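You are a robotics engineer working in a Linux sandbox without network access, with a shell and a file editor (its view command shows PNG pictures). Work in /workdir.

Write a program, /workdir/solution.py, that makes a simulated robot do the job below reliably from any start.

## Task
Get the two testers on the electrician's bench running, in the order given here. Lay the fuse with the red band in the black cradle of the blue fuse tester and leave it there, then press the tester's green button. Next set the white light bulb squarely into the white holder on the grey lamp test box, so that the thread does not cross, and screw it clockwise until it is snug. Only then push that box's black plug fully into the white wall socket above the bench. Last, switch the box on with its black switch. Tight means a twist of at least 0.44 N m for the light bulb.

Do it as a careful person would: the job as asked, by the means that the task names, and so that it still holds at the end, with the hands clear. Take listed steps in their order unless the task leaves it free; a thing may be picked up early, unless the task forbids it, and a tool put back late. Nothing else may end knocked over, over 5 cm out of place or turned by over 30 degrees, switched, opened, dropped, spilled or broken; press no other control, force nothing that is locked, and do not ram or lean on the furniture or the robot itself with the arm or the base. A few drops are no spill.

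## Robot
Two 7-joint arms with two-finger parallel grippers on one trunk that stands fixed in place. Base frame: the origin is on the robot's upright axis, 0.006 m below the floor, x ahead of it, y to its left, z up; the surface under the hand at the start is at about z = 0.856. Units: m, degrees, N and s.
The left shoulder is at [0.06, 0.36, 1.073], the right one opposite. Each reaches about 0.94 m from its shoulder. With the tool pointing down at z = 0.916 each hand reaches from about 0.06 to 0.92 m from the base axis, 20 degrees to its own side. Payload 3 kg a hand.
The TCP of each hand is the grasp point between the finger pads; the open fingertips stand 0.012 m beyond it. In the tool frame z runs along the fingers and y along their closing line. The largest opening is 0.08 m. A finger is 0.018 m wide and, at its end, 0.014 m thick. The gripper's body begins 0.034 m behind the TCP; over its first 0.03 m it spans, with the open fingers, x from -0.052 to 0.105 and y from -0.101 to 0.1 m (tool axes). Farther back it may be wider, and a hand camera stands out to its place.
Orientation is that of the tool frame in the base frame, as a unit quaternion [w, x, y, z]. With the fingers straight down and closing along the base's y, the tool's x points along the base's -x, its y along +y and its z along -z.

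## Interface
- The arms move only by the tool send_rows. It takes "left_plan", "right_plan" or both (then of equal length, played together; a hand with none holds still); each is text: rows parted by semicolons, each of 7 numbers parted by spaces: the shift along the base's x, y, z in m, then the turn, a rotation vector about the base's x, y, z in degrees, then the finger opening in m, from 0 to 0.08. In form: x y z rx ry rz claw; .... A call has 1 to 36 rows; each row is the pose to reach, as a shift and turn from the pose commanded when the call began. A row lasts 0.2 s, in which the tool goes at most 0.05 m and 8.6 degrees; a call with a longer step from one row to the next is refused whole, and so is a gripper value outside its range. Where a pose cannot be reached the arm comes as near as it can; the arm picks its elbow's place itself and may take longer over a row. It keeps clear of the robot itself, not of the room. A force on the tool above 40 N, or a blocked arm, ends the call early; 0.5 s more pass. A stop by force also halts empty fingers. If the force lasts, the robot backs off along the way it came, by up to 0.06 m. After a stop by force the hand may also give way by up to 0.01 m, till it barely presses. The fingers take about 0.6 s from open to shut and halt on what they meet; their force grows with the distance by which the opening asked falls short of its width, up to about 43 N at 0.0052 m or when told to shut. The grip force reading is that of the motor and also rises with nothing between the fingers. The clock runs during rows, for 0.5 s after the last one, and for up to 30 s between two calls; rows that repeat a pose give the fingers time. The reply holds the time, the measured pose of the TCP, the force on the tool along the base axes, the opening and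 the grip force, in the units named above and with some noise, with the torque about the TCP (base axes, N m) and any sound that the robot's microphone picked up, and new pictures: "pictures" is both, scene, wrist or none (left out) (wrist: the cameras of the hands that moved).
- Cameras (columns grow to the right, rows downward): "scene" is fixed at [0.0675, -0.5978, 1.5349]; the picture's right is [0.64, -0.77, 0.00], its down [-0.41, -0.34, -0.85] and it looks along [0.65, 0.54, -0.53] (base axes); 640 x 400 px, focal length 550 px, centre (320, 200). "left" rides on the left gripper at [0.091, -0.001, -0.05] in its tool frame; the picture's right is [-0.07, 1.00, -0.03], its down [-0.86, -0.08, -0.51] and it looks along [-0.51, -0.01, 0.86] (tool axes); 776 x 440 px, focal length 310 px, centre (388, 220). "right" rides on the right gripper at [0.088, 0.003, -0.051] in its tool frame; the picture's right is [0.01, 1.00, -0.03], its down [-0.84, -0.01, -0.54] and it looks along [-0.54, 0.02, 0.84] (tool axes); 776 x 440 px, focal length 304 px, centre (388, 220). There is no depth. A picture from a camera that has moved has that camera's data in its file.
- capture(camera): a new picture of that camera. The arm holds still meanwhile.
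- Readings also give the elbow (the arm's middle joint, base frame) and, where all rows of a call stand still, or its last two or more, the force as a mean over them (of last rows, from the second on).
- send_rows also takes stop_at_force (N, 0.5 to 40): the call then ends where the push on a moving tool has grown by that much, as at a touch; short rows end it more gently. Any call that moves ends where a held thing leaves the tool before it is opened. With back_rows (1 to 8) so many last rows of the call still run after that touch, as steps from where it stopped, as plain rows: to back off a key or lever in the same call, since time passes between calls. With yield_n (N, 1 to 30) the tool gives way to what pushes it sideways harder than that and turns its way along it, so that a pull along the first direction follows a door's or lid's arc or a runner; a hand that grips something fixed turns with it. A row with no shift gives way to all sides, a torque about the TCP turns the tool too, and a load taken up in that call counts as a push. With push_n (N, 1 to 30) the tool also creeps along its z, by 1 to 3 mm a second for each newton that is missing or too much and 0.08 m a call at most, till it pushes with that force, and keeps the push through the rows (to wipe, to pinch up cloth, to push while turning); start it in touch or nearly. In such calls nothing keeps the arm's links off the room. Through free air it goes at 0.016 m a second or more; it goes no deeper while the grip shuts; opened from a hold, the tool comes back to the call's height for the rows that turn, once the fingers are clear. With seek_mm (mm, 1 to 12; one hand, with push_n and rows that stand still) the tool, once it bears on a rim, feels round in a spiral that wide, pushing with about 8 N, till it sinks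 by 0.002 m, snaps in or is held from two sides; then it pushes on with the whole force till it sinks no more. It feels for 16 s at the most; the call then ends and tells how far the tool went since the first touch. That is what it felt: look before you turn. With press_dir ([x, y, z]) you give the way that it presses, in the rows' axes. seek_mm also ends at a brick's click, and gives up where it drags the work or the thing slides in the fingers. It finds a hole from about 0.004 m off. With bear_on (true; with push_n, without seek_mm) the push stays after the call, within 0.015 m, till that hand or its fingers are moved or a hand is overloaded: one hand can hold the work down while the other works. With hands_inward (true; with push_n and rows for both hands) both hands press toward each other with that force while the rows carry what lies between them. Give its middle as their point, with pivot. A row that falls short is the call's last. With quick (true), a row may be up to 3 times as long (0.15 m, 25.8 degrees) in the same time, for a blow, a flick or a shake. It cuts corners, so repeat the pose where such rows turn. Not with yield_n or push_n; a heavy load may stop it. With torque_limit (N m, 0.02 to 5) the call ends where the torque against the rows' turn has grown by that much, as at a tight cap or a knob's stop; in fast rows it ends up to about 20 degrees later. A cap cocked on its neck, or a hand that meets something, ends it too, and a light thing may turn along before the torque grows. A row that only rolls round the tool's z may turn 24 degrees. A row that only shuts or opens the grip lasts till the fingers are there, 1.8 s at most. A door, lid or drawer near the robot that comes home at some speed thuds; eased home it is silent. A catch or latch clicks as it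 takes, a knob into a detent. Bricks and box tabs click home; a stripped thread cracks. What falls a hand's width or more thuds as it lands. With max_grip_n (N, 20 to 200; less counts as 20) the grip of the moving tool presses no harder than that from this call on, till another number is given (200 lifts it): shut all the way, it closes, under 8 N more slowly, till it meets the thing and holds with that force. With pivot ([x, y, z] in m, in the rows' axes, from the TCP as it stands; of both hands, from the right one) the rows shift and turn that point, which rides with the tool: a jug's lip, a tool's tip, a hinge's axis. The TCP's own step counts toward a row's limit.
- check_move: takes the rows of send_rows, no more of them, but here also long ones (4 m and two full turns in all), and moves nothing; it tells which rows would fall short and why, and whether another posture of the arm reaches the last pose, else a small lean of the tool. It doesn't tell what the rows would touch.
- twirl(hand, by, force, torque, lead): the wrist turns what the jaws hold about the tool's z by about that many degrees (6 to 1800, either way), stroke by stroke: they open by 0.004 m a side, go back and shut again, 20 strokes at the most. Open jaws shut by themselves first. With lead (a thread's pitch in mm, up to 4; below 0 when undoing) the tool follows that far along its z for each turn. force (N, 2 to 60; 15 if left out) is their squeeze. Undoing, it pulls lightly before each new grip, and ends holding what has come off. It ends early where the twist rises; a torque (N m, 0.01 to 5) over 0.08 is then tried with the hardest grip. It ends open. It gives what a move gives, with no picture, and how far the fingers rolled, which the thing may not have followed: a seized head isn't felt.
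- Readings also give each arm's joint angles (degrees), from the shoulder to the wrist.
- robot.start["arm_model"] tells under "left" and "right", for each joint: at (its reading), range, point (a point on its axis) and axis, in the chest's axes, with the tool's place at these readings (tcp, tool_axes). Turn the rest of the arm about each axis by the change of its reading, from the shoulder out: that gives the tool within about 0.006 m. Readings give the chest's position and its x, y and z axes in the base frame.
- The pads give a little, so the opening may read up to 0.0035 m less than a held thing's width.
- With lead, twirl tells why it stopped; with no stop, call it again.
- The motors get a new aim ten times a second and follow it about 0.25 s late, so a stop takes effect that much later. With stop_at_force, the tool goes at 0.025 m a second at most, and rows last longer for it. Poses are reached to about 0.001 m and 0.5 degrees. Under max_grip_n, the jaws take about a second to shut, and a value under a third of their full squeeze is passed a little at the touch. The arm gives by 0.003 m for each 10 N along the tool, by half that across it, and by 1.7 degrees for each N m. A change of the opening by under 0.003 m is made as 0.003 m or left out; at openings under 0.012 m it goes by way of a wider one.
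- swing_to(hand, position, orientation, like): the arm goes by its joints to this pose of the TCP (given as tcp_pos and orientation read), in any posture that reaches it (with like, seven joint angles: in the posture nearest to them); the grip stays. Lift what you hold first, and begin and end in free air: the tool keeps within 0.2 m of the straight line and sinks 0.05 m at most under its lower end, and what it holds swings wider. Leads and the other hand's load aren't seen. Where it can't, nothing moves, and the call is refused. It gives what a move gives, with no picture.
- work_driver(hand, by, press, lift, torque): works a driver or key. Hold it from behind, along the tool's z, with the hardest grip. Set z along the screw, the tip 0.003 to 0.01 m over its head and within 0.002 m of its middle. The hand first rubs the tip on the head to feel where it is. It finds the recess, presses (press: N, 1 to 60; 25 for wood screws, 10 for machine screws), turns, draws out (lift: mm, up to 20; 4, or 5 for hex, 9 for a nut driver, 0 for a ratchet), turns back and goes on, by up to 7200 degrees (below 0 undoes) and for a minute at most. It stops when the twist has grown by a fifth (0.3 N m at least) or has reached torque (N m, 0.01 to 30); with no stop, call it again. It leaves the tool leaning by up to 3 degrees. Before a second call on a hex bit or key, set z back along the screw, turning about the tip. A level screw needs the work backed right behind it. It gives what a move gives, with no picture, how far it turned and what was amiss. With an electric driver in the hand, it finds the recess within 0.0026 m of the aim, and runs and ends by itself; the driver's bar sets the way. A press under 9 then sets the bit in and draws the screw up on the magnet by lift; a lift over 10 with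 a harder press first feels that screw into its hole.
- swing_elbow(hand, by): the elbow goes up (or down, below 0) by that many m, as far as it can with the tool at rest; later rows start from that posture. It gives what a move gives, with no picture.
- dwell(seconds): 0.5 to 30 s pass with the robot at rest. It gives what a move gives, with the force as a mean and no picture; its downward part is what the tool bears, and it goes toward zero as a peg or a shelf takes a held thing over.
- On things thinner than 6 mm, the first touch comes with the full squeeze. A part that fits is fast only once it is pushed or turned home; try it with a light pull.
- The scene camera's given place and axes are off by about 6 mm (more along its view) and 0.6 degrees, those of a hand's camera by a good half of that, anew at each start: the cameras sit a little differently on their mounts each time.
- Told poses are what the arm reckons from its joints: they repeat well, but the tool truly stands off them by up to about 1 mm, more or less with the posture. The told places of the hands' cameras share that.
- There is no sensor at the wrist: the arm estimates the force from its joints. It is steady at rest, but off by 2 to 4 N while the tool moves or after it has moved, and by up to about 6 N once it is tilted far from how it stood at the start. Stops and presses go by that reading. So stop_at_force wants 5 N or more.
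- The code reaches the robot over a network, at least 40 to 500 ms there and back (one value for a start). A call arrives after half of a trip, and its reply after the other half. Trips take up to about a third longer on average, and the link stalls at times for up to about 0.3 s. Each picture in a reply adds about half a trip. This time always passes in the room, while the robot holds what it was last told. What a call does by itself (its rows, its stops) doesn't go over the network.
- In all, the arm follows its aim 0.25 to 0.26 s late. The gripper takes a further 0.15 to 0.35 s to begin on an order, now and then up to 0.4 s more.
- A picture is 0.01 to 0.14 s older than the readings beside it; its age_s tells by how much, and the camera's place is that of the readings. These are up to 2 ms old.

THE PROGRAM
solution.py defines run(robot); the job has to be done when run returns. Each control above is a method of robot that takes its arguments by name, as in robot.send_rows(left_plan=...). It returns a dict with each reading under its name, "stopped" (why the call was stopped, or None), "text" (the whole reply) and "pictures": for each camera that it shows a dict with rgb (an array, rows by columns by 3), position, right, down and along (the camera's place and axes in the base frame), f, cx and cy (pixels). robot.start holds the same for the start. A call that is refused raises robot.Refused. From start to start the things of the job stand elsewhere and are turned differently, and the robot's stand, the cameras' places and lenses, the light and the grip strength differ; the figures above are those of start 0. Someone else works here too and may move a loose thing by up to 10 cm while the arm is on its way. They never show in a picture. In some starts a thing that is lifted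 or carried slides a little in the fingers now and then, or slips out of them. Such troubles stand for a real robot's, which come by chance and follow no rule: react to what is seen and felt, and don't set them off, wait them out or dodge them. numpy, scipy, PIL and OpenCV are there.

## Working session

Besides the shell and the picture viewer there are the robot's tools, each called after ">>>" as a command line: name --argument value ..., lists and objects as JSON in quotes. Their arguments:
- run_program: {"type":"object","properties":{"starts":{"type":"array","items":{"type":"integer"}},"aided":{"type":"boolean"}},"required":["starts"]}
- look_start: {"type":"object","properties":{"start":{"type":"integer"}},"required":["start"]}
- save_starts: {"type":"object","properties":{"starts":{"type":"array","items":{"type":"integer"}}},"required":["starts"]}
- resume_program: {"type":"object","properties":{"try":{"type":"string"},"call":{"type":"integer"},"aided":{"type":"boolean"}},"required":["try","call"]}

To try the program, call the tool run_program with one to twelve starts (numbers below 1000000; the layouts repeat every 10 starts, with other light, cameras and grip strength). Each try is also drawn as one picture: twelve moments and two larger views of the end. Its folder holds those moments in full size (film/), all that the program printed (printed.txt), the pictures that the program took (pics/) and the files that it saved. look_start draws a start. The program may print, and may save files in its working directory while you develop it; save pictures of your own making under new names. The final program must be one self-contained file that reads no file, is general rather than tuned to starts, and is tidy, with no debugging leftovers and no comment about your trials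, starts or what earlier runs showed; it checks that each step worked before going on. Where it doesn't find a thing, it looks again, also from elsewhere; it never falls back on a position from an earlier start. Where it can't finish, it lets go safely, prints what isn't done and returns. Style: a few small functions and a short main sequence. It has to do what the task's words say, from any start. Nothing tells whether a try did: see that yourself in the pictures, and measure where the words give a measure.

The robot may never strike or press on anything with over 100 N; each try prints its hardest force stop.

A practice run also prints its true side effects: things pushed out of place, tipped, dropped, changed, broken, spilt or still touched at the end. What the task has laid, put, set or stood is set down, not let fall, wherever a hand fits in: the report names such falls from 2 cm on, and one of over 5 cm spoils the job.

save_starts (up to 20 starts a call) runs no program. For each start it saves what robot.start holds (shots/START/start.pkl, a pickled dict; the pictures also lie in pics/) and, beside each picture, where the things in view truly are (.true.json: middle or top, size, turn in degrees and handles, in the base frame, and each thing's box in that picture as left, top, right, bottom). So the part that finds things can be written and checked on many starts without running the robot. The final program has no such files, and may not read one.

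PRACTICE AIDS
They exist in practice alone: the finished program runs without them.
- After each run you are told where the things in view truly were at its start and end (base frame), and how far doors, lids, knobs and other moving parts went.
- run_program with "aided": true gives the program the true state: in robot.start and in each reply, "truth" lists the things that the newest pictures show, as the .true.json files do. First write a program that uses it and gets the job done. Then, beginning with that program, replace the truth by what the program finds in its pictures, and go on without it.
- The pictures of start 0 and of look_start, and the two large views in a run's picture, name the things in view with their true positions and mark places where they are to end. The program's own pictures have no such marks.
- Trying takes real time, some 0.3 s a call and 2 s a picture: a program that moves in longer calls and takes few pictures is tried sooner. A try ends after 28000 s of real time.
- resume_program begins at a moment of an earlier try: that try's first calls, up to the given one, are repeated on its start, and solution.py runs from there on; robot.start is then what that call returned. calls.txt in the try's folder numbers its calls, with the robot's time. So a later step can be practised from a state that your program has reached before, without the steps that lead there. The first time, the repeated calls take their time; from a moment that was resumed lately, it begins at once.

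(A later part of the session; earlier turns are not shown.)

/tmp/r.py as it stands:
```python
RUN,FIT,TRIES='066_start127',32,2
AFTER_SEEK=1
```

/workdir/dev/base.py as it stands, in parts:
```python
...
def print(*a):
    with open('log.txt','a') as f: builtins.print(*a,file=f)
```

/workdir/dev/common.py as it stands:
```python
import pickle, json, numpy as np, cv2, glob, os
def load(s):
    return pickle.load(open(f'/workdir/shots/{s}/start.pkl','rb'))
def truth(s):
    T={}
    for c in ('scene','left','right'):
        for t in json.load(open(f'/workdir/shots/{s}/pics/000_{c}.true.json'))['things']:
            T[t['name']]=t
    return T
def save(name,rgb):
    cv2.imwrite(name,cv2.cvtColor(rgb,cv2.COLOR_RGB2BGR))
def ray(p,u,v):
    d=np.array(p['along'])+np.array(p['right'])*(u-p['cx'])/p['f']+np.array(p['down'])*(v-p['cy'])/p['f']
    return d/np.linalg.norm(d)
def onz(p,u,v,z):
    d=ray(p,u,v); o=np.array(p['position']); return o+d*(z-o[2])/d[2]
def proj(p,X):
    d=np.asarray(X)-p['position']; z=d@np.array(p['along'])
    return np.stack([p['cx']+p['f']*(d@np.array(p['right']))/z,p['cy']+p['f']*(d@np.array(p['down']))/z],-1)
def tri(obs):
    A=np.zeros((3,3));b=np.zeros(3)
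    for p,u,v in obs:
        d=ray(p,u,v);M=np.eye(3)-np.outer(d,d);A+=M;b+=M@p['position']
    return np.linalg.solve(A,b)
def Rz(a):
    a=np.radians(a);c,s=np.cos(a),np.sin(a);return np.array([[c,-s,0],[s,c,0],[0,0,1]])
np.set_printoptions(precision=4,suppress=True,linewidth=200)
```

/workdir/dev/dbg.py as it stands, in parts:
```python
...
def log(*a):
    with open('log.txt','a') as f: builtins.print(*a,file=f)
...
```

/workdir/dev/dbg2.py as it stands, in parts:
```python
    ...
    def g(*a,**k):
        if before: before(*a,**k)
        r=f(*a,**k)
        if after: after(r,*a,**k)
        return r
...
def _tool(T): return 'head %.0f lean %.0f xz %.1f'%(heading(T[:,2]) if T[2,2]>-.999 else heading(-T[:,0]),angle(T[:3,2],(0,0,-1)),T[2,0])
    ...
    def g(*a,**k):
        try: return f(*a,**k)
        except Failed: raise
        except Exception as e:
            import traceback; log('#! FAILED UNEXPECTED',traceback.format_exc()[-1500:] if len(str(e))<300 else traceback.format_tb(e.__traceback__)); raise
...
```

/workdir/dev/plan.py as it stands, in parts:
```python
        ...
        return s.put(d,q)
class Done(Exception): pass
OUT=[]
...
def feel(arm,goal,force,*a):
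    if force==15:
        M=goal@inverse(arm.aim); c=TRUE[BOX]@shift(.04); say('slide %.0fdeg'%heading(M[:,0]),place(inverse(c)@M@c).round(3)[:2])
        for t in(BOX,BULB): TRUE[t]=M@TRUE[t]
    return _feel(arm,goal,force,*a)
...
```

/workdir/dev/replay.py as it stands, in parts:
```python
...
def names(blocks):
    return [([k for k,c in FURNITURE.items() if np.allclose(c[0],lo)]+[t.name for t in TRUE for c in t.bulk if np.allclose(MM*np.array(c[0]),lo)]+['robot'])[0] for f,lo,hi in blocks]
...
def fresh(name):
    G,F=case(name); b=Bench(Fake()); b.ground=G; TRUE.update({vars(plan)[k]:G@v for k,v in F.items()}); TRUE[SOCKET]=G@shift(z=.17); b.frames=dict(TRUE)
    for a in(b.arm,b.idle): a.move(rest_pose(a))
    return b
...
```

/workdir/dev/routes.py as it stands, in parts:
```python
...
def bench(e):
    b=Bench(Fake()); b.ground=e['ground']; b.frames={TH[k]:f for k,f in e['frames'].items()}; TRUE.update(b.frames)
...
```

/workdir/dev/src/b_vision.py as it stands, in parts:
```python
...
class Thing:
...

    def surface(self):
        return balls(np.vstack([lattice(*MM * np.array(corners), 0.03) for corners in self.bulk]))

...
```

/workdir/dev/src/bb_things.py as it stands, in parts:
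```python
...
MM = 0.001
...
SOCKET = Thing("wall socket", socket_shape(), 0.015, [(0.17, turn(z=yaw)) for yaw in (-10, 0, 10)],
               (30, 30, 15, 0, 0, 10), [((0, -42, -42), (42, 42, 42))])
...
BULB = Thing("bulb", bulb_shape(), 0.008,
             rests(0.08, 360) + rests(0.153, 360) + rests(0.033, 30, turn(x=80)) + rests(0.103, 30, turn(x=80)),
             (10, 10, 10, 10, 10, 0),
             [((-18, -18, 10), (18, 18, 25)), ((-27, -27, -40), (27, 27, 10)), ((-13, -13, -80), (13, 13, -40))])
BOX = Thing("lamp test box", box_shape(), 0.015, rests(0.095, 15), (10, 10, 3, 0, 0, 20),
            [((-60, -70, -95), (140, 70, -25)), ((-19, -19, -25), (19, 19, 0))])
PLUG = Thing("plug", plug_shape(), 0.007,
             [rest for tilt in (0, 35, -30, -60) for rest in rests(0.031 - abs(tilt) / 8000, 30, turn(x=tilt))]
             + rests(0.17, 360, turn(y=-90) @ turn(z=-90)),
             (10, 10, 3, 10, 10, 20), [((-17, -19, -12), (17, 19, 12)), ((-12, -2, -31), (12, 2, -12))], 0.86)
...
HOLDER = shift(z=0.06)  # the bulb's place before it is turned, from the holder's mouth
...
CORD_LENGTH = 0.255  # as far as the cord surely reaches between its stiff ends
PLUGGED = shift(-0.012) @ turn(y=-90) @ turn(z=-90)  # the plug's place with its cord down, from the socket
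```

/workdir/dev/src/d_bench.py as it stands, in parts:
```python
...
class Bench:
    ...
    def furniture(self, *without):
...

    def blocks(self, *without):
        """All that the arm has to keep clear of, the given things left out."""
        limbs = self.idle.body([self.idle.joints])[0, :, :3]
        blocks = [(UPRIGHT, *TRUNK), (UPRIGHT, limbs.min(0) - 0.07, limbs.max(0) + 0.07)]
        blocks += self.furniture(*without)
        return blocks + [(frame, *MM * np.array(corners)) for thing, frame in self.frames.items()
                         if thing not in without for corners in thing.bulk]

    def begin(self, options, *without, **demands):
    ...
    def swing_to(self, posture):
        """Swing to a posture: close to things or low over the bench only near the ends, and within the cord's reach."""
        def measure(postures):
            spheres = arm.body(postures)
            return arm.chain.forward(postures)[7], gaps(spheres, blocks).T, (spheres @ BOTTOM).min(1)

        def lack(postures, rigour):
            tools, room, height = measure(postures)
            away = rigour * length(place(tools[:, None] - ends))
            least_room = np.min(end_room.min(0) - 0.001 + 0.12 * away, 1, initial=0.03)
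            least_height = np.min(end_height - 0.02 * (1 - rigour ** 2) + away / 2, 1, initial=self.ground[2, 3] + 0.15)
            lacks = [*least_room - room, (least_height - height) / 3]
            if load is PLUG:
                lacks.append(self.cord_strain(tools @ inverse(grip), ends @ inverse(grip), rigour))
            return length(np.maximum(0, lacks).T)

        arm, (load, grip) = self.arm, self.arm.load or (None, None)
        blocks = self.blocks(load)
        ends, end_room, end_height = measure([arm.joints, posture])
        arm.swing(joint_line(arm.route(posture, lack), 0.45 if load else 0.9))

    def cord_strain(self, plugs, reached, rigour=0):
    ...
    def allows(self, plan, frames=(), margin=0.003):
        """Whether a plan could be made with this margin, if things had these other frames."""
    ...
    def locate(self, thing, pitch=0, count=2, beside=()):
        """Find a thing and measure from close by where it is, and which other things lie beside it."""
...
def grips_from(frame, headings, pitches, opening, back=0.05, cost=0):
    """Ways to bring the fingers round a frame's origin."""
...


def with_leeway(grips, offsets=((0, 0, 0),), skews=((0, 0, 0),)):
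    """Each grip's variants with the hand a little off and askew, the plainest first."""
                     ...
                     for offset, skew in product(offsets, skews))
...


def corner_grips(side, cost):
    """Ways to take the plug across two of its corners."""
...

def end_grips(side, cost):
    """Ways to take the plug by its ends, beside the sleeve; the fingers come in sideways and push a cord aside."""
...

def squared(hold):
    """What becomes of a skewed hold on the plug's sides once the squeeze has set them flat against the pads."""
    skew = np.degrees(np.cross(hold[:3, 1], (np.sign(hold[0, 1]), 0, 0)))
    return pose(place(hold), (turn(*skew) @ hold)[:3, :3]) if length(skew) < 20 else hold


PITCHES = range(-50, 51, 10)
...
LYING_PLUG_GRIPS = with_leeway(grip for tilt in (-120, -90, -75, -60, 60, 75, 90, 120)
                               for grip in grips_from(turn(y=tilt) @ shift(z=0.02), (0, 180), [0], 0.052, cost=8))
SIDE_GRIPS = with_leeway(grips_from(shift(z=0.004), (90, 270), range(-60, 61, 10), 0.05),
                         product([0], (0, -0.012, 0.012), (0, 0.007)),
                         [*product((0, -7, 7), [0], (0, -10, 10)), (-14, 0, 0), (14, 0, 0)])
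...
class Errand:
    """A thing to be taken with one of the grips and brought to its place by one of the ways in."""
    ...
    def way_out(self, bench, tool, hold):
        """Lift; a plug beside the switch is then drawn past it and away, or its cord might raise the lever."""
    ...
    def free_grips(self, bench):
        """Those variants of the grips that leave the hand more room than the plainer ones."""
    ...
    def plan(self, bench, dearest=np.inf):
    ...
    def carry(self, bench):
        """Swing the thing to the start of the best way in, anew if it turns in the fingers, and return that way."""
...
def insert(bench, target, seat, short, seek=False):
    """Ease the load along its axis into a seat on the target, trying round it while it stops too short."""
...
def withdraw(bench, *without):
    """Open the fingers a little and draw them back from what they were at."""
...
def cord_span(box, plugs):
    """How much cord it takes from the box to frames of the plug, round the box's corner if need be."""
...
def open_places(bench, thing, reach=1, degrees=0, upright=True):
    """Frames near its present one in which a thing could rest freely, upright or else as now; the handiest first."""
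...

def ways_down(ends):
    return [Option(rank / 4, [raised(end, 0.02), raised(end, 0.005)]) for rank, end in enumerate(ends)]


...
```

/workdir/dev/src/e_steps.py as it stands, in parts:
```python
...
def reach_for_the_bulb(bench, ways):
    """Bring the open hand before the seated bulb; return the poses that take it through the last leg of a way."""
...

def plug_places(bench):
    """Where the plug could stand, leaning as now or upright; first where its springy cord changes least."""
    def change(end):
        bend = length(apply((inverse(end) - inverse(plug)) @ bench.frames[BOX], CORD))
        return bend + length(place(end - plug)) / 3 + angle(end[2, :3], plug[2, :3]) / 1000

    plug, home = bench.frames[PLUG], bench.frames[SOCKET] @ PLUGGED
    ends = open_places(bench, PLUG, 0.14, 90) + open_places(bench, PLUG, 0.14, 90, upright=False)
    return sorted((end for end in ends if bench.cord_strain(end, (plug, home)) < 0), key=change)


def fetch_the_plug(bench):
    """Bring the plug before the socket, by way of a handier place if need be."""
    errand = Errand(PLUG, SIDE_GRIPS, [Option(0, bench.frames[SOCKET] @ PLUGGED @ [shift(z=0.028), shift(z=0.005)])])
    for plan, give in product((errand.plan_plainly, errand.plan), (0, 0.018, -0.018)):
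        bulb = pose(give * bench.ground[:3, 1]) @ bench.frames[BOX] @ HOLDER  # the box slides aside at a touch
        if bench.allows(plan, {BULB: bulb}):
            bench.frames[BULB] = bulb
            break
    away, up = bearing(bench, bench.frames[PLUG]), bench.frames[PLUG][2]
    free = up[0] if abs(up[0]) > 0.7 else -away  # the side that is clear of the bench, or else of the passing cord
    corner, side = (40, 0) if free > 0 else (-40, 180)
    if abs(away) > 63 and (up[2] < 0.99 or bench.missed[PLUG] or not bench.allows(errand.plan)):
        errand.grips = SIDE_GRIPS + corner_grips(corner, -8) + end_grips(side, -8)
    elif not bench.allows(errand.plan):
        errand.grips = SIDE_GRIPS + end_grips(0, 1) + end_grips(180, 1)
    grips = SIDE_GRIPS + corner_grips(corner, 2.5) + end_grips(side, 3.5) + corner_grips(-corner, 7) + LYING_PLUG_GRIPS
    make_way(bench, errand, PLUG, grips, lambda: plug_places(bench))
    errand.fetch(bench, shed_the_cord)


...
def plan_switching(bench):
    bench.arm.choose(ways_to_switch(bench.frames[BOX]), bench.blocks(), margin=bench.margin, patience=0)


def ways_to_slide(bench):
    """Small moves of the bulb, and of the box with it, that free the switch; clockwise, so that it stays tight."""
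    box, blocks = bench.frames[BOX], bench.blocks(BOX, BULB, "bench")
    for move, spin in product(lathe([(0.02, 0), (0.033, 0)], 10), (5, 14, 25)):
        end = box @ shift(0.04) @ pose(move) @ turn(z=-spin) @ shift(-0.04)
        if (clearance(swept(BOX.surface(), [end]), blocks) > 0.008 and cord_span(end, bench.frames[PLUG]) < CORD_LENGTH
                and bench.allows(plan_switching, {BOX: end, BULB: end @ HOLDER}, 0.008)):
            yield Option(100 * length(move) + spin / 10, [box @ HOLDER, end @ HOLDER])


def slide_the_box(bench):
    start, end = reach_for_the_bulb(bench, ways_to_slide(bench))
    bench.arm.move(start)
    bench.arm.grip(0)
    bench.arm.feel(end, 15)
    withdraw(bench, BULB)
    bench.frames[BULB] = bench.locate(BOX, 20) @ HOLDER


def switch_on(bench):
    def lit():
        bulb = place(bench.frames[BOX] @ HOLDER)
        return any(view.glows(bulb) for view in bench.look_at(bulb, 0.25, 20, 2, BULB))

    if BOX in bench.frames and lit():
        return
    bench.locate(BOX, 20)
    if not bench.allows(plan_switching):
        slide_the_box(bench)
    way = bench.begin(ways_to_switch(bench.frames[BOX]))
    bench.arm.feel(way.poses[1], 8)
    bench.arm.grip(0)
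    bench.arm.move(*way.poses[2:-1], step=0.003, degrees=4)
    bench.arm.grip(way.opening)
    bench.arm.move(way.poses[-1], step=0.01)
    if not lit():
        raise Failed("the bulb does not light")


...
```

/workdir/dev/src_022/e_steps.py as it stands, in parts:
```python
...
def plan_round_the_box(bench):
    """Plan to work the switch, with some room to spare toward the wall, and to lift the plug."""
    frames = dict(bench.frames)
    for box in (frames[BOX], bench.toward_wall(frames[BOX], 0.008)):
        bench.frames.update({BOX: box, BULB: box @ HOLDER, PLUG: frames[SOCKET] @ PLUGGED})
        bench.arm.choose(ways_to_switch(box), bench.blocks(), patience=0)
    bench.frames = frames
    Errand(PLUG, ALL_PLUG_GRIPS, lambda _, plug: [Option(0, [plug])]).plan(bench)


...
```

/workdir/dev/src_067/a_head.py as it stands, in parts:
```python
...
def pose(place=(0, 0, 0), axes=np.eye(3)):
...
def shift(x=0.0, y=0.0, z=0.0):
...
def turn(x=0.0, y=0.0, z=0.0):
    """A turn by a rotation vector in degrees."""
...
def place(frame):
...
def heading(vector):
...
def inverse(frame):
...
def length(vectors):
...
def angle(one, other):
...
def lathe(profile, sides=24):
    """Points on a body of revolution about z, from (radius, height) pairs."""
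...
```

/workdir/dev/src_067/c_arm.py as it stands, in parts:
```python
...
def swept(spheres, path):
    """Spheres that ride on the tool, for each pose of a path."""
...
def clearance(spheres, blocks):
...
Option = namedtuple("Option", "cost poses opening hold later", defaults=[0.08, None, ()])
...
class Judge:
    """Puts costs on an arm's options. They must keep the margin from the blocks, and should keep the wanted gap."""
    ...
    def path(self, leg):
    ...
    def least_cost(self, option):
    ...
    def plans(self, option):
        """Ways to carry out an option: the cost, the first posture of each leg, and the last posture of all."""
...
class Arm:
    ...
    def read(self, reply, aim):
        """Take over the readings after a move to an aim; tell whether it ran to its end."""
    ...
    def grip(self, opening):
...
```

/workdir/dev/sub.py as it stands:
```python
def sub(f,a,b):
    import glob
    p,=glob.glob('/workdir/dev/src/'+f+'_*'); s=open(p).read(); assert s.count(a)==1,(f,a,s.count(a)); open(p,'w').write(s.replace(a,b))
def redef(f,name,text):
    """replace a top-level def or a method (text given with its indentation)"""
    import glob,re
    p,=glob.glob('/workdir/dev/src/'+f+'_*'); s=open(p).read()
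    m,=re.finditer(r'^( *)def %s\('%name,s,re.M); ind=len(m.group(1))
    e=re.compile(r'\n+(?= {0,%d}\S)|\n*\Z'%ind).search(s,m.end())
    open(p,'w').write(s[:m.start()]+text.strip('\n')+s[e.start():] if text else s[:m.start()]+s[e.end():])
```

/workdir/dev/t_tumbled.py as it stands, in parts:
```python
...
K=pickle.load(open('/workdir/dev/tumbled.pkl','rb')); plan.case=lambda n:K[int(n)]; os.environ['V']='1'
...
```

```bash
cd /workdir && cp -r dev/src dev/src_070 && python3 - <<'E'
import sys,re; sys.path.insert(0,'dev')
from sub import *
s=open('dev/src/e_steps.py').read()
a=s.index('def ways_to_slide'); b=s.index('def switch_on')
s=s[:a]+s[b:]
new='''def ways_to_slide(bench, plan):
    """Small moves of the bulb, and of the box with it, that amply allow a plan; clockwise, so that it stays tight."""
    middle, blocks = bench.frames[BOX] @ shift(0.04), bench.blocks(BOX, BULB, "bench")
    for move, spin in product(lathe([(0.02, 0), (0.033, 0)], 10), (5, 14, 25)):
        start, short, end = (middle @ pose(part * move) @ turn(z=-part * spin) @ shift(-0.04) for part in (0, 0.7, 1))
        if (clearance(swept(BOX.surface(), [end]), blocks) > 0.008 and cord_span(end, bench.frames[PLUG]) < CORD_LENGTH
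                and all(bench.allows(plan, {BOX: box, BULB: box @ HOLDER}) for box in (short, end))):
            yield Option(100 * length(move) + spin / 10, [start @ HOLDER, end @ HOLDER])


def slide_the_box(bench, plan):
    start, end = reach_for_the_bulb(bench, ways_to_slide(bench, plan))
    bench.arm.move(start)
    bench.arm.grip(0)
    bench.arm.feel(end, 15)
    withdraw(bench, BULB)
    bench.frames[BULB] = bench.locate(BOX, 20) @ HOLDER


'''
s=s.replace('def plug_places',new+'def plug_places')
open('dev/src/e_steps.py','w').write(s)
sub('e','''    for plan, give in product((errand.plan_plainly, errand.plan), (0, 0.018, -0.018)):
        bulb = pose(give * bench.ground[:3, 1]) @ bench.frames[BOX] @ HOLDER  # the box slides aside at a touch
        if bench.allows(plan, {BULB: bulb}):
            bench.frames[BULB] = bulb
            break
''','''    if not bench.allows(errand.plan):
        with suppress(Blocked):
            slide_the_box(bench, errand.plan)
            bench.locate(PLUG, 25, 3)
''')
sub('e','''    bench.locate(BOX, 20)
    if not bench.allows(plan_switching):
        slide_the_box(bench)
''','''    bench.frames[BULB] = bench.locate(BOX, 20) @ HOLDER
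    if not bench.allows(plan_switching):
        slide_the_box(bench, plan_switching)
''')
sub('e','bench.blocks(), margin=bench.margin, patience=0)','bench.blocks(), patience=0)')
E
dev/mk; dev/pp all 6 8 18 16 2 3 0 | cut -c1-420
```

```text
ok  6 all first 11 [c1.6 90/30/-0.5>-10/30/-0.5 gap28/27 o80 2s] <L309 r1.00 s4 d2 0s> [c3.2 -0/30/-0.5>-5/30/-0.5 gap28 o80 1s] slide -5deg [0.   0.02] [c2.9 20/21/-0.3>-2/110/-0.9 gap11/14 o50 1s] shed -114 20/21/-0.3 <L297 r1.00 s6 d8 1s> [c4.2 55/30/-0.5>41/30/-0.5 gap35 o80 2s] slide -14deg [-0.012 -0.016] [c0.2 71/50/+0.8>71/14/+0.2 gap5 o30 0s] calls 134 41s
ok  8 all first 12 [c0.9 60/0/-0.0>-2/0/-0.0 gap28/47 o80 2s] <L2259 r0.61 s12 d2 6s> <1820 r0.61 s7 d5 5s> [c3.4 -82/0/-0.0>-96/0/-0.0 gap34 o80 1s] <5790 r0.18 s7 d5 22s> slide -14deg [-0.019  0.006] <730 r0.88 s8 d6 1s> [c3.5 14/51/+0.7>-2/40/-0.6 gap4/5 o50 1s] shed -117 14/51/+0.7 <L3697 r0.33 s5 d5 14s> [c0.1 84/45/+0.7>84/9/+0.2 gap12 o30 0s] calls 128 69s
ok  18 all first 11 [c0.9 60/0/-0.0>-92/0/-0.0 gap28/50 o80 2s] <L2393 r0.54 s7 d2 9s> <1525 r0.69 s7 d7 7s> [c2.8 -22/10/-0.2>-27/10/-0.2 gap17 o80 1s] <613 r0.88 s6 d4 2s> slide -5deg [-0.012  0.016] <1441 r0.78 s11 d4 2s> [c4.9 12/41/+0.6>-2/50/-0.8 gap5/13 o50 0s] shed -115 12/41/+0.6 <L3983 r0.33 s11 d7 20s> [c1.8 76/52/+0.8>50/20/+0.2 gap3 o30 0s] calls 131 65s
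ok  16 all first 11 [c1.6 90/30/-0.5>-10/30/-0.5 gap28/27 o80 2s] <L344 r1.00 s4 d2 1s> [c3.2 -0/30/-0.5>-5/30/-0.5 gap28 o80 1s] slide -5deg [0.   0.02] [c2.9 20/21/-0.3>-2/110/-0.9 gap11/14 o50 1s] shed -114 20/21/-0.3 <L360 r1.00 s6 d8 1s> [c4.2 55/30/-0.5>41/30/-0.5 gap23 o80 1s] slide -14deg [-0.012  0.016] [c1.5 49/43/+0.6>-2/15/+0.1 gap11 o30 0s] calls 133 46s
ok  2 all first 13 [c1.4 60/20/-0.3>-8/20/-0.3 gap59/19 o80 3s] <L681 r0.88 s4 d3 2s> [c1.8 39/30/+0.5>24/90/-0.0 gap28/9 o52 1s] shed -4 39/30/+0.5 <L44 r1.00 s3 d5 0s> [c0.0 -88/40/+0.6>-88/4/+0.1 gap14 o30 0s] <601 r0.88 s6 d5 1s> calls 86 14s
ok  0 all first 12 [c1.6 30/30/-0.5>-63/30/-0.5 gap34/18 o80 2s] <L47 r1.00 s4 d1 0s> [c0.8 62/30/-0.5>7/60/+0.9 gap27/33 o50 1s] shed 3 62/30/-0.5 <L30 r1.00 s3 d4 0s> [c0.1 97/45/+0.7>97/9/+0.2 gap13 o30 0s] calls 95 10s
ok  3 all first 14 [c2.5 90/50/-0.8>36/50/-0.8 gap25/16 o80 2s] <L117 r1.00 s5 d2 0s> [c3.0 40/44/-0.6>-3/60/+0.9 gap8/32 o50 1s] shed 24 40/44/-0.6 <L34 r1.00 s4 d4 0s> [c3.5 -4/40/-0.6>-9/40/-0.6 gap23 o80 2s] slide -5deg [-0.019 -0.006] [c1.6 57/38/+0.6>-11/15/-0.0 gap7 o30 0s] calls 121 28s
```

```bash
cd /workdir && grep -E '^![0-9]+ swing_to' runs/0[567]*/log.txt | sed -E 's/runs.//; s/.log.txt//; s/ F \[.*dq/ dq/; s/stopped \(\w+ hand\)//; s/the readings.*//' | cut -c1-170 | tail -20; grep -h 'FAILED' runs/06[0-9]*/log.txt runs/07*/log.txt | sort | uniq -c | sort -rn | cut -c1-120
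```

```text
052_start17:!11 swing_to r t 321.3 [0.9318, -0.2717, 0.9433] dq 1.1   : the force on the tool passed its limit at 44 N (
056_start17:!178 swing_to r t 601.0 [0.8603, -0.4184, 1.0188] dq 25.0   : the arm was blocked (hand on something outside); the commanded pose is now the measured one
056_start17:!179 swing_to r t 602.2 [0.8583, -0.4205, 1.0123] dq 29.0   : the arm was blocked (hand on something outside); the commanded pose is now the measured one
056_start17:!180 swing_to r t 603.4 [0.8557, -0.4221, 1.0046] dq 27.0   : the arm was blocked; the commanded pose is now the measured one
056_start17:!181 swing_to r t 605.0 [0.8526, -0.4232, 0.9944] dq 27.1   : the arm was blocked (hand on something outside); the commanded pose is now the measured one
061_start109:!106 swing_to r t 184.7 [0.7523, -0.0529, 1.044] dq 3.1   : the held thing left the tool; the commanded pose is now the measured one
066_start128:!114 swing_to r t 220.5 [0.6414, -0.2214, 1.0216] dq 5.9   : the held thing left the tool; the commanded pose is now the measured one
070_start138:!177 swing_to r t 391.6 [0.8529, -0.4645, 1.0703] dq 4.4   : the force on the tool passed its limit at 52 N (
     38 #! FAILED the right hand finds no clear way
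      8 #! FAILED the fuse tester is nowhere to be seen
      7 #! FAILED the plug does not go into the wall socket
      7 #! FAILED the bulb is nowhere to be seen
      5 #! FAILED the red fuse is no longer where it was
      4 #! FAILED the left camera does not see the fingers
      3 #! FAILED the right arm was stopped on its way
      3 #! FAILED the plug is nowhere to be seen
      2 #! FAILED the right arm finds no clear way
      2 #! FAILED the plug is not fully in
      1 #! FAILED the red fuse does not go into the fuse tester
      1 #! FAILED the left hand finds no clear way
      1 #! FAILED the lamp test box is nowhere to be seen
      1 #! FAILED the fuse does not lie in the cradle
      1 #! FAILED the bulb is not in the hand
```

```bash
cd /workdir && cat dev/restore.py | cut -c1-250; cat dev/x_go.py; grep -B3 '## plug_in' runs/070_start138/log.txt | head -4 | cut -c1-100; for r in 070_start138 070_start146 069_start136 064_start118 061_start108; do echo $r $(grep -m1 '## plug_in' runs/$r/log.txt) $(sed '/## plug_in/q' runs/$r/log.txt | grep -oE '^#[0-9]+' | tail -1); done
```

```text
def restore(robot,runname,n):
    F=pickle.load(open(f'/workdir/runs/{runname}/fits.pkl','rb')); TH={t.name:t for t in globals().values() if isinstance(t,Thing)}; b=Bench(robot)
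    L=pickle.load(open(f'/workdir/runs/{runname}/log.pkl','rb'))
    for kind,name,fr,V in F[:n+1]:
        if kind=='fit': b.frames[TH[name]]=fr
        if kind=='fit' and name=='wall socket': b.ground=raised(fr,-.17)
    k,cam=V[-1]; p=L[k]; r=p['reply']; w,x,y,z=r['right_orientation']; T=pose(r['right_tcp_pos'],Rotation.from_quat([x,y,z,w]).as_matrix())
    told=pose(p['position'],np.transpose([p[a] for a in('right','down','along')])); b.arm.mount_error=inverse(T)@cam@inverse(told)@T
    b.arm.aim=b.arm.tool
    if kind=='held': b.arm.load=TH[name],inverse(fr)@b.arm.tool; b.arm.opening=0
    return b

def run(robot):
    b=restore(robot,RUN,FIT); b.frames[BULB]=b.frames[BOX]@HOLDER
    for s in (plug_in,switch_on):
        if persist(s,b,TRIES): break
# twisted 1
.141 send_rows r t 314.2 [0.7411, -0.4179, 0.9986] F [1.1, -0.8, 0.1] M [0.01, 0.17, 0.36] w 0.0796 
.142 send_rows r t 316.1 [0.7398, -0.4176, 1.0686] F [-0.7, -0.2, -1.2] M [-0.1, 0.03, 0.41] w 0.079
## plug_in call 142 cpu 50
070_start138 ## plug_in call 142 cpu 50 #27
070_start146 ## plug_in call 150 cpu 47 #26
069_start136 ## plug_in call 142 cpu 41 #26
064_start118 ## plug_in call 154 cpu 49 #27
061_start108 ## plug_in call 171 cpu 48 #35
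```

```bash
cd /workdir && echo "RUN,FIT,TRIES='070_start138',27,2" > /tmp/r.py; dev/mk dev/restore.py /tmp/r.py dev/x_go.py
```

```text
(no output)
```

>>> resume_program --try "070_start138" --call 142 --aided true

```text
start 138: the program ran to its end; ended at 448 s after 51 calls; force stops 0; side effects: none; picture: runs/071_start138/film.png
truly, at the start (base frame, m): red fuse middle [0.394, 0.106, 0.853], turned -7.0 degrees; fuse cradle top [0.51, 0.194, 0.886], turned -90.0 degrees; fuse test button middle [0.595, 0.148, 0.89], slid to -0.0 (shut 0.0, open 0.004); lamp test box middle [0.782, -0.413, 0.892], turned 8.0 degrees; lamp test box plug middle [0.891, -0.282, 0.866], turned 113.0 degrees; lamp test box socket middle [0.922, -0.467, 1.014], turned -92.0 degrees; lamp test switch middle [0.842, -0.488, 0.874], turned to -0.0 degrees (shut 0.0, open 50.0); caps drawer middle [0.875, 0.035, 1.302], slid to -0.0 (shut 0.0, open 0.128); blanks drawer middle [0.875, 0.035, 1.367], slid to 0.0 (shut 0.0, open 0.128); buttons drawer middle [0.853, 0.136, 1.237], slid to 0.0251 (shut 0.0, open 0.128); spares drawer middle [0.871, -0.065, 1.302], slid to -0.0 (shut 0.0, open 0.128); buttons packet middle [0.856, 0.135, 1.234], turned -92.0 degrees; couplers drawer middle [0.875, 0.035, 1.237], slid to 0.0 (shut 0.0, open 0.128); pins drawer middle [0.871, -0.065, 1.367], slid to 0.0 (shut 0.0, open 0.128); crimps drawer middle [0.843, -0.164, 1.302], slid to 0.025 (shut 0.0, open 0.128); bushes drawer middle [0.871, -0.065, 1.237], slid to 0.0 (shut 0.0, open 0.128)
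truly, at the end (base frame, m): red fuse middle [0.512, 0.198, 0.895], turned 91.0 degrees; fuse cradle top [0.51, 0.194, 0.886], turned -90.0 degrees; fuse test button middle [0.595, 0.148, 0.89], slid to -0.0 (shut 0.0, open 0.004); lamp test box middle [0.767, -0.398, 0.892], turned -6.0 degrees; lamp test box plug middle [0.877, -0.288, 0.86], turned 113.0 degrees; lamp test box socket middle [0.922, -0.467, 1.014], turned -92.0 degrees; light bulb middle [0.728, -0.394, 0.97], turned 60.0 degrees; lamp test box cord middle [0.905, -0.349, 0.892]; single back box middle [0.514, -0.189, 0.862], turned -87.0 degrees; double socket plate middle [0.531, -0.353, 0.858], turned -90.0 degrees; double socket plate middle [0.529, -0.351, 0.849], turned -94.0 degrees; markers drawer middle [0.839, -0.264, 1.237], slid to 0.0252 (shut 0.0, open 0.128); junction box middle [0.813, 0.044, 0.858], turned -96.0 degrees; blue fuse middle [0.628, 0.015, 0.853], turned -122.0 degrees; lock rings drawer middle [0.868, -0.165, 1.237], slid to 0.0 (shut 0.0, open 0.128); single back box middle [0.518, -0.091, 0.862], turned -91.0 degrees
truly, parts that move: fuse test button slides from 0 (shut) to 4 (open) mm: -0 at the start, -0 to 3.6 on the way, -0 at the end; lamp test switch turns from 0 (shut) to 50 (open) degrees: -0 at the start, -0 to -0 on the way, -0 at the end; caps drawer slides from 0 (shut) to 128 (open) mm: -0 at the start, -0 to -0 on the way, -0 at the end; blanks drawer slides from 0 (shut) to 128 (open) mm: 0 at the start, 0 to 0 on the way, 0 at the end; buttons drawer slides from 0 (shut) to 128 (open) mm: 25.1 at the start, 25.1 to 25.1 on the way, 25.1 at the end; spares drawer slides from 0 (shut) to 128 (open) mm: -0 at the start, -0 to -0 on the way, -0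 at the end; couplers drawer slides from 0 (shut) to 128 (open) mm: 0 at the start, 0 to 0 on the way, 0 at the end; pins drawer slides from 0 (shut) to 128 (open) mm: 0 at the start, 0 to 0 on the way, 0 at the end
```

```bash
cd /workdir && W=140 dev/lg 071 '^[!]|FAILED|chose|slide|route|fit |held' | head -40
```

```text
=== 071_start138
# route 5365 rigour 0.20 6
#0 [12] fit plug sup 0.75 ev 185 err [-0.8 0.9 -1.4] yaw 113 tilt 1.3 (true 113 2)
#1 [12] fit plug sup 0.75 ev 185 err [-0.8 0.9 -1.4] yaw 112 tilt 1.3 (true 113 2)
# chose cost 3.4 -52/0/-0.0 -> -66/0/-0.0 gap 26 open 0.080
# route 3957 rigour 0.29 5
#2 [31] fit box sup 0.52 ev 98 err [-0.7 0.4 -1.3] yaw -5 tilt 0.0 (true -6 0)
# route 1635 rigour 0.69 7
#3 [44] fit plug sup 0.66 ev 147 err [0.1 0.5 -0.8] yaw 114 tilt 44.8 (true 113 45)
#4 [44] fit plug sup 0.66 ev 146 err [0.1 0.5 -0.8] yaw 114 tilt 44.8 (true 113 45)
#! FAILED the right hand finds no clear way
#5 [51] fit plug sup 0.68 ev 160 err [0.1 0.7 -1.1] yaw 115 tilt 44.4 (true 113 45)
#6 [51] fit plug sup 0.68 ev 160 err [0.1 0.7 -1.1] yaw 115 tilt 44.4 (true 113 45)
#! FAILED the right hand finds no clear way
#! FAILED the right hand finds no clear way
```

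```bash
cd /workdir && cp dev/src/e_steps.py dev/e_steps_slidefirst.py && cp dev/src_070/* dev/src/ && python3 - <<'E'
import sys,re; sys.path.insert(0,'dev')
from sub import *
sub('e','''    bench.locate(BOX, 20)
    if not bench.allows(plan_switching):''','''    bench.frames[BULB] = bench.locate(BOX, 20) @ HOLDER
    if not bench.allows(plan_switching):''')
sub('b','''    def surface(self):''','''    def blocks(self, frame):
        return [(frame, *MM * np.array(corners)) for corners in self.bulk]

    def surface(self):''')
sub('d','''        blocks += self.furniture(*without)
        return blocks + [(frame, *MM * np.array(corners)) for thing, frame in self.frames.items()
                         if thing not in without for corners in thing.bulk]
''','''        things = [thing.blocks(frame) for thing, frame in self.frames.items() if thing not in without]
        return sum(things, blocks + self.furniture(*without))
''')
sub('d','''        blocks = self.blocks(load)
        ends,''','''        blocks = self.blocks(load)
        if self.screwed and BOX in self.frames:  # a plan may count on nudging the bulb, but a swing must not hit it
            blocks += BULB.blocks(self.frames[BOX] @ HOLDER)
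        ends,''')
E
dev/mk; dev/pp plug 6 8 18 16 28 38 | cut -c1-300; cat dev/t_tumbled.py | cut -c1-260
```

```text
BAD 6 plug box(-0.16,0.12,2) plug(-0.08,-0.01,-88) bulb(-0.27,0.40,2) [c2.9 20/21/-0.3>-2/110/-0.9 gap9/8 o50 1s] shed -108 20/21/-0.3 <L317 r1.00 s6 d8 1s> calls 28 4s
BAD 18 plug box(-0.17,0.04,10) plug(-0.03,0.18,115) bulb(-0.26,0.40,2) <432 r0.88 s4 d6 1s> [c4.0 23/40/+0.6>-2/50/-0.8 gap5/12 o50 0s] shed -108 23/40/+0.6 <L3534 r0.38 s8 d5 16s> calls 28 20s
BAD 16 plug box(-0.16,0.12,2) plug(-0.08,-0.01,-88) bulb(-0.27,0.40,2) [c2.9 20/21/-0.3>-2/110/-0.9 gap9/8 o50 1s] shed -108 20/21/-0.3 <L290 r1.00 s6 d8 1s> calls 29 4s
BAD 8 plug box(-0.17,0.04,10) plug(-0.03,0.18,115) bulb(-0.26,0.40,2) [c5.5 12/41/+0.6>-2/50/-0.8 gap8/13 o50 0s] shed -108 12/41/+0.6 <L5519 r0.20 s10 d8 28s> calls 29 30s
BAD 38 plug box(-0.17,0.04,10) plug(-0.03,0.18,115) bulb(-0.26,0.40,2) [c5.5 12/41/+0.6>-2/50/-0.8 gap8/13 o50 0s] shed -108 12/41/+0.6 <L5432 r0.20 s11 d8 28s> calls 30 30s
BAD 28 plug box(-0.17,0.04,10) plug(-0.03,0.18,115) bulb(-0.26,0.40,2) [c5.5 12/41/+0.6>-2/50/-0.8 gap8/13 o50 0s] shed -108 12/41/+0.6 <L5519 r0.20 s10 d8 29s> calls 29 31s
"""offline plug errand from recorded tumbled plugs: python3 dev/t_tumbled.py N.."""
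import sys; sys.path.insert(0,'/workdir/dev')
from replay import *
C=[('066_start127',57),('067_start128',21),('066_start116',41),('035_start3',49),('035_start6',30),('040_start7',15),('047_start17',44),('047_start27',31),('059_start27',29),('066_start116',53),('056_start17',10),('044_start7',37)]
if not os.path.exists('/workdir/dev/tumbled.pkl'):
    out=[]
    for run,n in C:
        d='/workdir/runs/'+run; F=pickle.load(open(d+'/fits.pkl','rb')); L=pickle.load(open(d+'/log.pkl','rb')); kind,name,fr,V=F[n]; T=L[V[-1][0]]['truth']
        P=REAL_FIT(PLUG,[View(L[k],c) for k,c in V],[fr@pose(axes=a) for a in ALL_WAYS_UP]).frame
        t=L[-1]['truth']['lamp test box socket']; G=pose(t['centre'])@turn(z=t['yaw']+90)@shift(-.011,0,-.17); t=T['lamp test box']; B=pose(t['centre'])@turn(z=t['yaw'])@shift(-.04,0,.0475)
        out.append((G,dict(LAY[0],PLUG=inverse(G)@P,BOX=inverse(G)@B)))
    pickle.dump(out,open('/workdir/dev/tumbled.pkl','wb'))
K=pickle.load(open('/workdir/dev/tumbled.pkl','rb')); plan.case=lambda n:K[int(n)]; os.environ['V']='1'
if __name__=='__main__':
  for n in sys.argv[1:]:
    P=K[int(n)][1]['PLUG']; print(C[int(n)],'up in plug axes',P[2,:3].round(2),'top->%.0f'%heading(P[:,2]),end=' '); test(n,'plug')
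```

```bash
cd /workdir && sed -i 's/^class Done(Exception)/class Done(BaseException)/' dev/plan.py && sed -i "s/('044_start7',37)\]/('044_start7',37),('070_start138',35),('071_start138',4)]/" dev/t_tumbled.py && rm dev/tumbled.pkl && cat > dev/t_tumb2.py <<'E'
import sys; sys.path.insert(0,'/workdir/dev')
from t_tumbled import *
import replay; replay.case=plan.case
for n in sys.argv[1:]:
    b=fresh(n); b.frames[BULB]=b.frames[BOX]@HOLDER; P=K[int(n)][1]['PLUG']; B=K[int(n)][1]['BOX']; t=time.time()
    e=Errand(PLUG, SIDE_GRIPS+end_grips(0,1)+end_grips(180,1), [Option(0, b.frames[SOCKET] @ PLUGGED @ [shift(z=0.028), shift(z=0.005)])])
    out=[]
    for name,G in dict(side=SIDE_GRIPS,end=end_grips(0,1)+end_grips(180,1),corner=corner_grips(40,0)+corner_grips(-40,0),lying=LYING_PLUG_GRIPS).items():
        fg=list(Errand(PLUG,G,[]).free_grips(b)); J=Judge(b.arm,b.blocks(PLUG)); ok=[g for g in fg if J.least_cost(g)<99 and J.plans(g)]
        out.append('%s %d/%d'%(name,len(ok),len(fg)))
    ends=plug_places(b); good=list(islice((x for x in ends if b.allows(e.plan_plainly,{PLUG:x},.008)),12))
    print(n,'box',place(B)[:2].round(2),'%.0f'%heading(B[:,0]),'plug',place(P).round(3),'up',P[2,:3].round(2),'top->%.0f'%heading(P[:,2]),*out,'ends',len(good),'/',len(ends),'%.0fs'%(time.time()-t),flush=True)
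E
python3 dev/t_tumbled.py 2>&1 | tail -3 | cut -c1-200; printf '%s\n' 1 3 5 7 8 9 11 12 13 | timeout 540 xargs -P2 -n1 python3 dev/t_tumb2.py 2>&1 | tail -12 | cut -c1-220
```

```text
3 box [-0.18  0.19] -8 plug [-0.082 -0.004  0.022] up [ 0.09 -1.   -0.01] top->-156 side 13/13 end 0/0 corner 0/0 lying 0/0 ends 12 / 704 7s
5 box [-0.07  0.27] -117 plug [-0.007  0.058  0.02 ] up [ 0.93 -0.    0.38] top->152 side 0/0 end 0/0 corner 0/0 lying 0/0 ends 12 / 460 2s
1 box [-0.19  0.03] 12 plug [-0.101  0.26   0.022] up [ 0.95 -0.3   0.  ] top->-135 side 0/0 end 2/2 corner 0/0 lying 2/3 ends 0 / 767 17s
8 box [-0.06  0.27] -120 plug [-0.011  0.056  0.025] up [0.88 0.14 0.45] top->150 side 0/0 end 0/0 corner 0/0 lying 0/0 ends 12 / 489 1s
7 box [-0.07  0.28] -123 plug [-0.1    0.046  0.023] up [-0.87  0.04 -0.5 ] top->-49 side 0/0 end 0/0 corner 0/0 lying 2/2 ends 12 / 1096 12s
11 box [-0.07  0.24] -118 plug [-0.044  0.029  0.024] up [0.87 0.07 0.5 ] top->116 side 0/0 end 0/0 corner 0/0 lying 0/0 ends 12 / 638 3s
9 box [-0.17  0.11] -8 plug [-0.173 -0.03   0.019] up [-0.03  0.39 -0.92] top->-133 side 0/0 end 0/0 corner 0/0 lying 0/0 ends 12 / 523 9s
13 box [-0.19  0.07] -4 plug [-0.046  0.175  0.022] up [ 0.01 -0.7   0.71] top->-153 side 0/0 end 0/0 corner 0/0 lying 0/0 ends 12 / 437 4s
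12 box [-0.17  0.04] 10 plug [-0.09   0.243  0.02 ] up [-0.94  0.01  0.34] top->72 side 0/0 end 0/0 corner 0/0 lying 0/0 ends 0 / 798 25s
```

```bash
cd /workdir && python3 - <<'E'
import glob,re
seen=set()
for f in sorted(glob.glob('runs/*/log.txt')):
    step=''
    for l in open(f):
        if l.startswith('## '): step=l.split()[1]; 
        if step=='plug_in': seen.add(f.split('start')[1].split('/')[0])
        if 'left the tool' in l: print(f.split('/')[1],step,l.split(' F ')[0][:70])
print(len(seen),'starts reached plug_in')
E
dev/pp plug 6 8 | cut -c1-200
```

```text
023_start8 fit_the_bulb !455 swing_to r t 797.0 [0.6152, -0.0705, 0.9853]
047_start24 set_down !192 swing_to r t 401.5 [0.8358, -0.2876, 0.9072]
061_start109 fit_the_bulb !106 swing_to r t 184.7 [0.7523, -0.0529, 1.044]
066_start128 fit_the_bulb !114 swing_to r t 220.5 [0.6414, -0.2214, 1.0216]
58 starts reached plug_in
ok  6 plug [c2.9 20/21/-0.3>-2/110/-0.9 gap9/8 o50 1s] shed -108 20/21/-0.3 <L317 r1.00 s6 d8 1s> calls 28 4s
ok  8 plug [c5.5 12/41/+0.6>-2/50/-0.8 gap8/13 o50 0s] shed -108 12/41/+0.6 <L5519 r0.20 s10 d8 25s> calls 29 27s
```

```bash
cd /workdir && python3 - <<'E'
import sys,re; sys.path.insert(0,'dev')
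from sub import *
sub('e','''    for plan, give in product((errand.plan_plainly, errand.plan), (0, 0.018, -0.018)):
        bulb = pose(give * bench.ground[:3, 1]) @ bench.frames[BOX] @ HOLDER  # the box slides aside at a touch
        if bench.allows(plan, {BULB: bulb}):
            bench.frames[BULB] = bulb
            break
''','''    bench.frames[BULB] = nudged_bulb(bench, errand)
''')
sub('e','''def fetch_the_plug(bench):''','''def nudged_bulb(bench, errand):
    """The bulb where it leaves room for an errand, or at least before the socket: the box slides aside at a touch."""
    bulbs = [pose(give * bench.ground[:3, 1]) @ bench.frames[BOX] @ HOLDER for give in (0, 0.018, -0.018)]
    for plan, bulb in product((errand.plan_plainly, errand.plan), bulbs):
        if bench.allows(plan, {BULB: bulb}):
            return bulb
    return max(bulbs, key=lambda bulb: min(0.06, abs((inverse(bench.ground) @ bulb)[1, 3])))


def fetch_the_plug(bench):''')
sub('e','''corner_grips(-corner, 7) + LYING_PLUG_GRIPS
''','''corner_grips(-corner, 7)
    grips += LYING_PLUG_GRIPS + rough_grips(bench.frames[PLUG])
''')
sub('d','''def squared(hold):''','''def rough_grips(plug):
    """Ways to take the plug by whatever faces the fingers; good enough to tow it into the open."""
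    return with_leeway(grips_from(inverse(plug) @ pose(place(plug)), range(0, 360, 15), PITCHES, 0.07, cost=20))


def squared(hold):''')
sub('d','''def ways_down(ends):
    return [Option(rank / 4, ''','''def ways_down(ends, cost=0):
    return [Option(cost + rank / 4, ''')
sub('d','''        with suppress(Blocked):
            Errand(thing, [], ways_down([bench.frames[thing], *open_places(bench, thing, 0.1, 90)])).carry(bench)
''','''        ways = ways_down([bench.frames[thing]]) + ways_down(open_places(bench, thing, 0.1, 90), 6)
        with suppress(Blocked):
            Errand(thing, [], ways).carry(bench)
''')
E
dev/mk; printf '%s\n' 13 12 5 8 11 9 3 7 1 | timeout 560 xargs -P2 -n1 python3 dev/t_tumbled.py 2>&1 | sed 's/up in plug.*top->[-0-9]*//; s/ box(.*bulb([^)]*)//' | tail -12 | cut -c1-300
```

```text
('071_start138', 4)  BAD 13 plug FAILED: the right hand finds no clear way ['plug_in', 'fetch_the_plug', 'make_way', 'fetch', 'begin'] calls 11 5s
('070_start138', 35)  BAD 12 plug FAILED: the right hand finds no clear way ['plug_in', 'fetch_the_plug', 'make_way', 'fetch', 'begin'] calls 12 10s
('040_start7', 15)  ok  5 plug [c20.8 -15/30/-0.5>-30/30/-0.5 gap10/18 o70 0s] <L28 r1.00 s3 d1 0s> put plug [-0.06 -0.02] -43 [c-7.2 -38/38/-0.6>35/90/-0.0 gap12/14 o52 0s] shed -54 14/34/-0.3 <L25 r1.00 s3 d5 0s> calls 44 8s
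('059_start27', 29)  ok  8 plug [c20.8 -15/30/-0.5>-45/30/-0.5 gap12/20 o70 0s] <L36 r1.00 s3 d2 0s> put plug [-0.09  0.01] -79 [c-7.4 -49/39/-0.6>30/90/-0.0 gap12/19 o52 0s] shed -17 41/64/+0.2 <L68 r1.00 s4 d6 0s> calls 49 6s
('044_start7', 37)  ok  11 plug [c22.5 60/40/+0.6>45/40/+0.6 gap9/23 o70 0s] <L37 r1.00 s3 d2 0s> put plug [-0.11 -0.05] -89 [c1.8 -70/30/-0.5>35/90/-0.0 gap11/14 o52 0s] shed -5 -17/37/+0.4 <L108 r1.00 s5 d7 0s> calls 48 8s
('066_start116', 53)  BAD 9 plug FAILED: the right hand finds no clear way ['plug_in', 'fetch_the_plug', 'make_way', 'fetch', 'begin'] calls 14 15s
('035_start3', 49)  BAD 3 plug FAILED: the right hand finds no clear way ['plug_in', 'fetch_the_plug', 'make_way', 'fetch', 'begin'] calls 12 12s
('067_start128', 21)  ok  1 plug [c1.9 31/57/+0.8>33/90/+0.0 gap12/5 o52 0s] shed -20 31/57/+0.8 <L117 r1.00 s5 d4 0s> <L609 r1.00 s9 d6 2s> calls 37 7s
('047_start27', 31)  BAD 7 plug FAILED: the right hand finds no clear way ['plug_in', 'fetch_the_plug', 'make_way', 'fetch', 'begin'] calls 9 18s
```

```bash
cd /workdir && cat > dev/t_tumb2.py <<'E'
import sys; sys.path.insert(0,'/workdir/dev')
from t_tumbled import *
import replay; replay.case=plan.case
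for n in sys.argv[1:]:
    b=fresh(n); P=K[int(n)][1]['PLUG']; B=K[int(n)][1]['BOX']; t=time.time()
    e=Errand(PLUG, SIDE_GRIPS, [Option(0, b.frames[SOCKET] @ PLUGGED @ [shift(z=0.028), shift(z=0.005)])]); b.frames[BULB]=nudged_bulb(b,e); e.grips=SIDE_GRIPS+end_grips(0,1)+end_grips(180,1)
    G=rough_grips(b.frames[PLUG]); bl=b.blocks(PLUG); N=names(bl)
    fg=list(Errand(PLUG,G,[]).free_grips(b)); J=Judge(b.arm,bl); ok=[g for g in fg if J.least_cost(g)<99 and J.plans(g)]
    ok2=[g for g in ok for h in [g._replace(poses=[*g.poses,*e.way_out(b,g.poses[-1],g.hold)])] if J.least_cost(h)<99 and J.plans(h)]
    ends=plug_places(b); good=list(islice((x for x in ends if b.allows(e.plan_plainly,{PLUG:x},.008)),12))
    print(n,'box',place(B)[:2].round(2),'%.0f'%heading(B[:,0]),'plug',place(P).round(3),'yaw %.0f'%heading(P[:,0]),'up',P[2,:3].round(2),'rough',len(ok2),len(ok),len(fg),[plan._tool(g.poses[1]) for g in ok2[:5] or ok[:5] or fg[:8]],'ends',len(good),'/',len(ends),'%.0fs'%(time.time()-t),flush=True)
    print('   ',*['(%.2f %.2f %.0f/%.0f)'%(*place(F)[:2],heading(F[:,0]),angle(F[:3,2],(0,0,1))) for F in inverse(b.ground)@good[:8]]) if good else 0
E
printf '%s\n' 13 12 9 3 7 | timeout 540 xargs -P2 -n1 python3 dev/t_tumb2.py 2>&1 | tail -12 | cut -c1-300
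```

```text
13 box [-0.19  0.07] -4 plug [-0.046  0.175  0.022] yaw 116 up [ 0.01 -0.7   0.71] rough 1 1 1 ['-60/50/+0.8'] ends 12 / 437 4s
    (-0.09 0.18 116/0) (-0.09 0.21 116/0) (-0.09 0.21 131/0) (-0.06 0.21 131/0) (-0.11 0.18 116/0) (-0.11 0.21 131/0) (-0.11 0.21 116/0) (-0.06 0.24 116/0)
12 box [-0.17  0.04] 10 plug [-0.09   0.243  0.02 ] yaw 74 up [-0.94  0.01  0.34] rough 26 26 34 ['-0/30/-0.5', '15/30/-0.5', '30/30/-0.5', '45/30/-0.5', '-75/40/+0.6'] ends 12 / 798 7s
    (-0.09 0.24 44/0) (-0.09 0.21 44/0) (-0.09 0.21 59/0) (-0.06 0.21 44/0) (-0.09 0.24 59/0) (-0.06 0.24 44/0) (-0.11 0.21 59/0) (-0.06 0.21 29/0)
9 box [-0.17  0.11] -8 plug [-0.173 -0.03   0.019] yaw -39 up [-0.03  0.39 -0.92] rough 45 47 48 ['45/10/-0.2', '45/20/-0.3', '45/30/-0.5', '-120/10/+0.2', '60/0/+0.0'] ends 12 / 523 11s
    (-0.19 -0.05 51/0) (-0.06 -0.02 -129/0) (-0.06 -0.05 -129/0) (-0.16 -0.08 51/0) (-0.19 -0.05 36/0) (-0.09 -0.02 -129/0) (-0.14 -0.08 51/0) (-0.06 -0.08 -129/0)
3 box [-0.18  0.19] -8 plug [-0.082 -0.004  0.022] yaw 114 up [ 0.09 -1.   -0.01] rough 60 61 62 ['-0/10/-0.2', '-0/20/-0.3', '-0/30/-0.5', '15/10/-0.2', '15/20/-0.3'] ends 12 / 704 9s
    (-0.09 0.01 69/0) (-0.06 0.01 69/0) (-0.09 0.01 54/0) (-0.09 0.04 69/0) (-0.06 0.01 84/0) (-0.06 0.04 54/0) (-0.11 0.04 54/0) (-0.06 0.01 54/0)
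7 box [-0.07  0.28] -123 plug [-0.1    0.046  0.023] yaw 125 up [-0.87  0.04 -0.5 ] rough 52 52 56 ['30/10/-0.2', '30/20/-0.3', '30/30/-0.5', '45/10/-0.2', '45/20/-0.3'] ends 12 / 1096 15s
    (-0.11 0.06 95/0) (-0.11 0.06 110/0) (-0.14 0.06 80/0) (-0.11 0.06 125/0) (-0.14 0.06 95/0) (-0.14 0.06 65/0) (-0.09 0.06 110/0) (-0.09 0.06 125/0)
```

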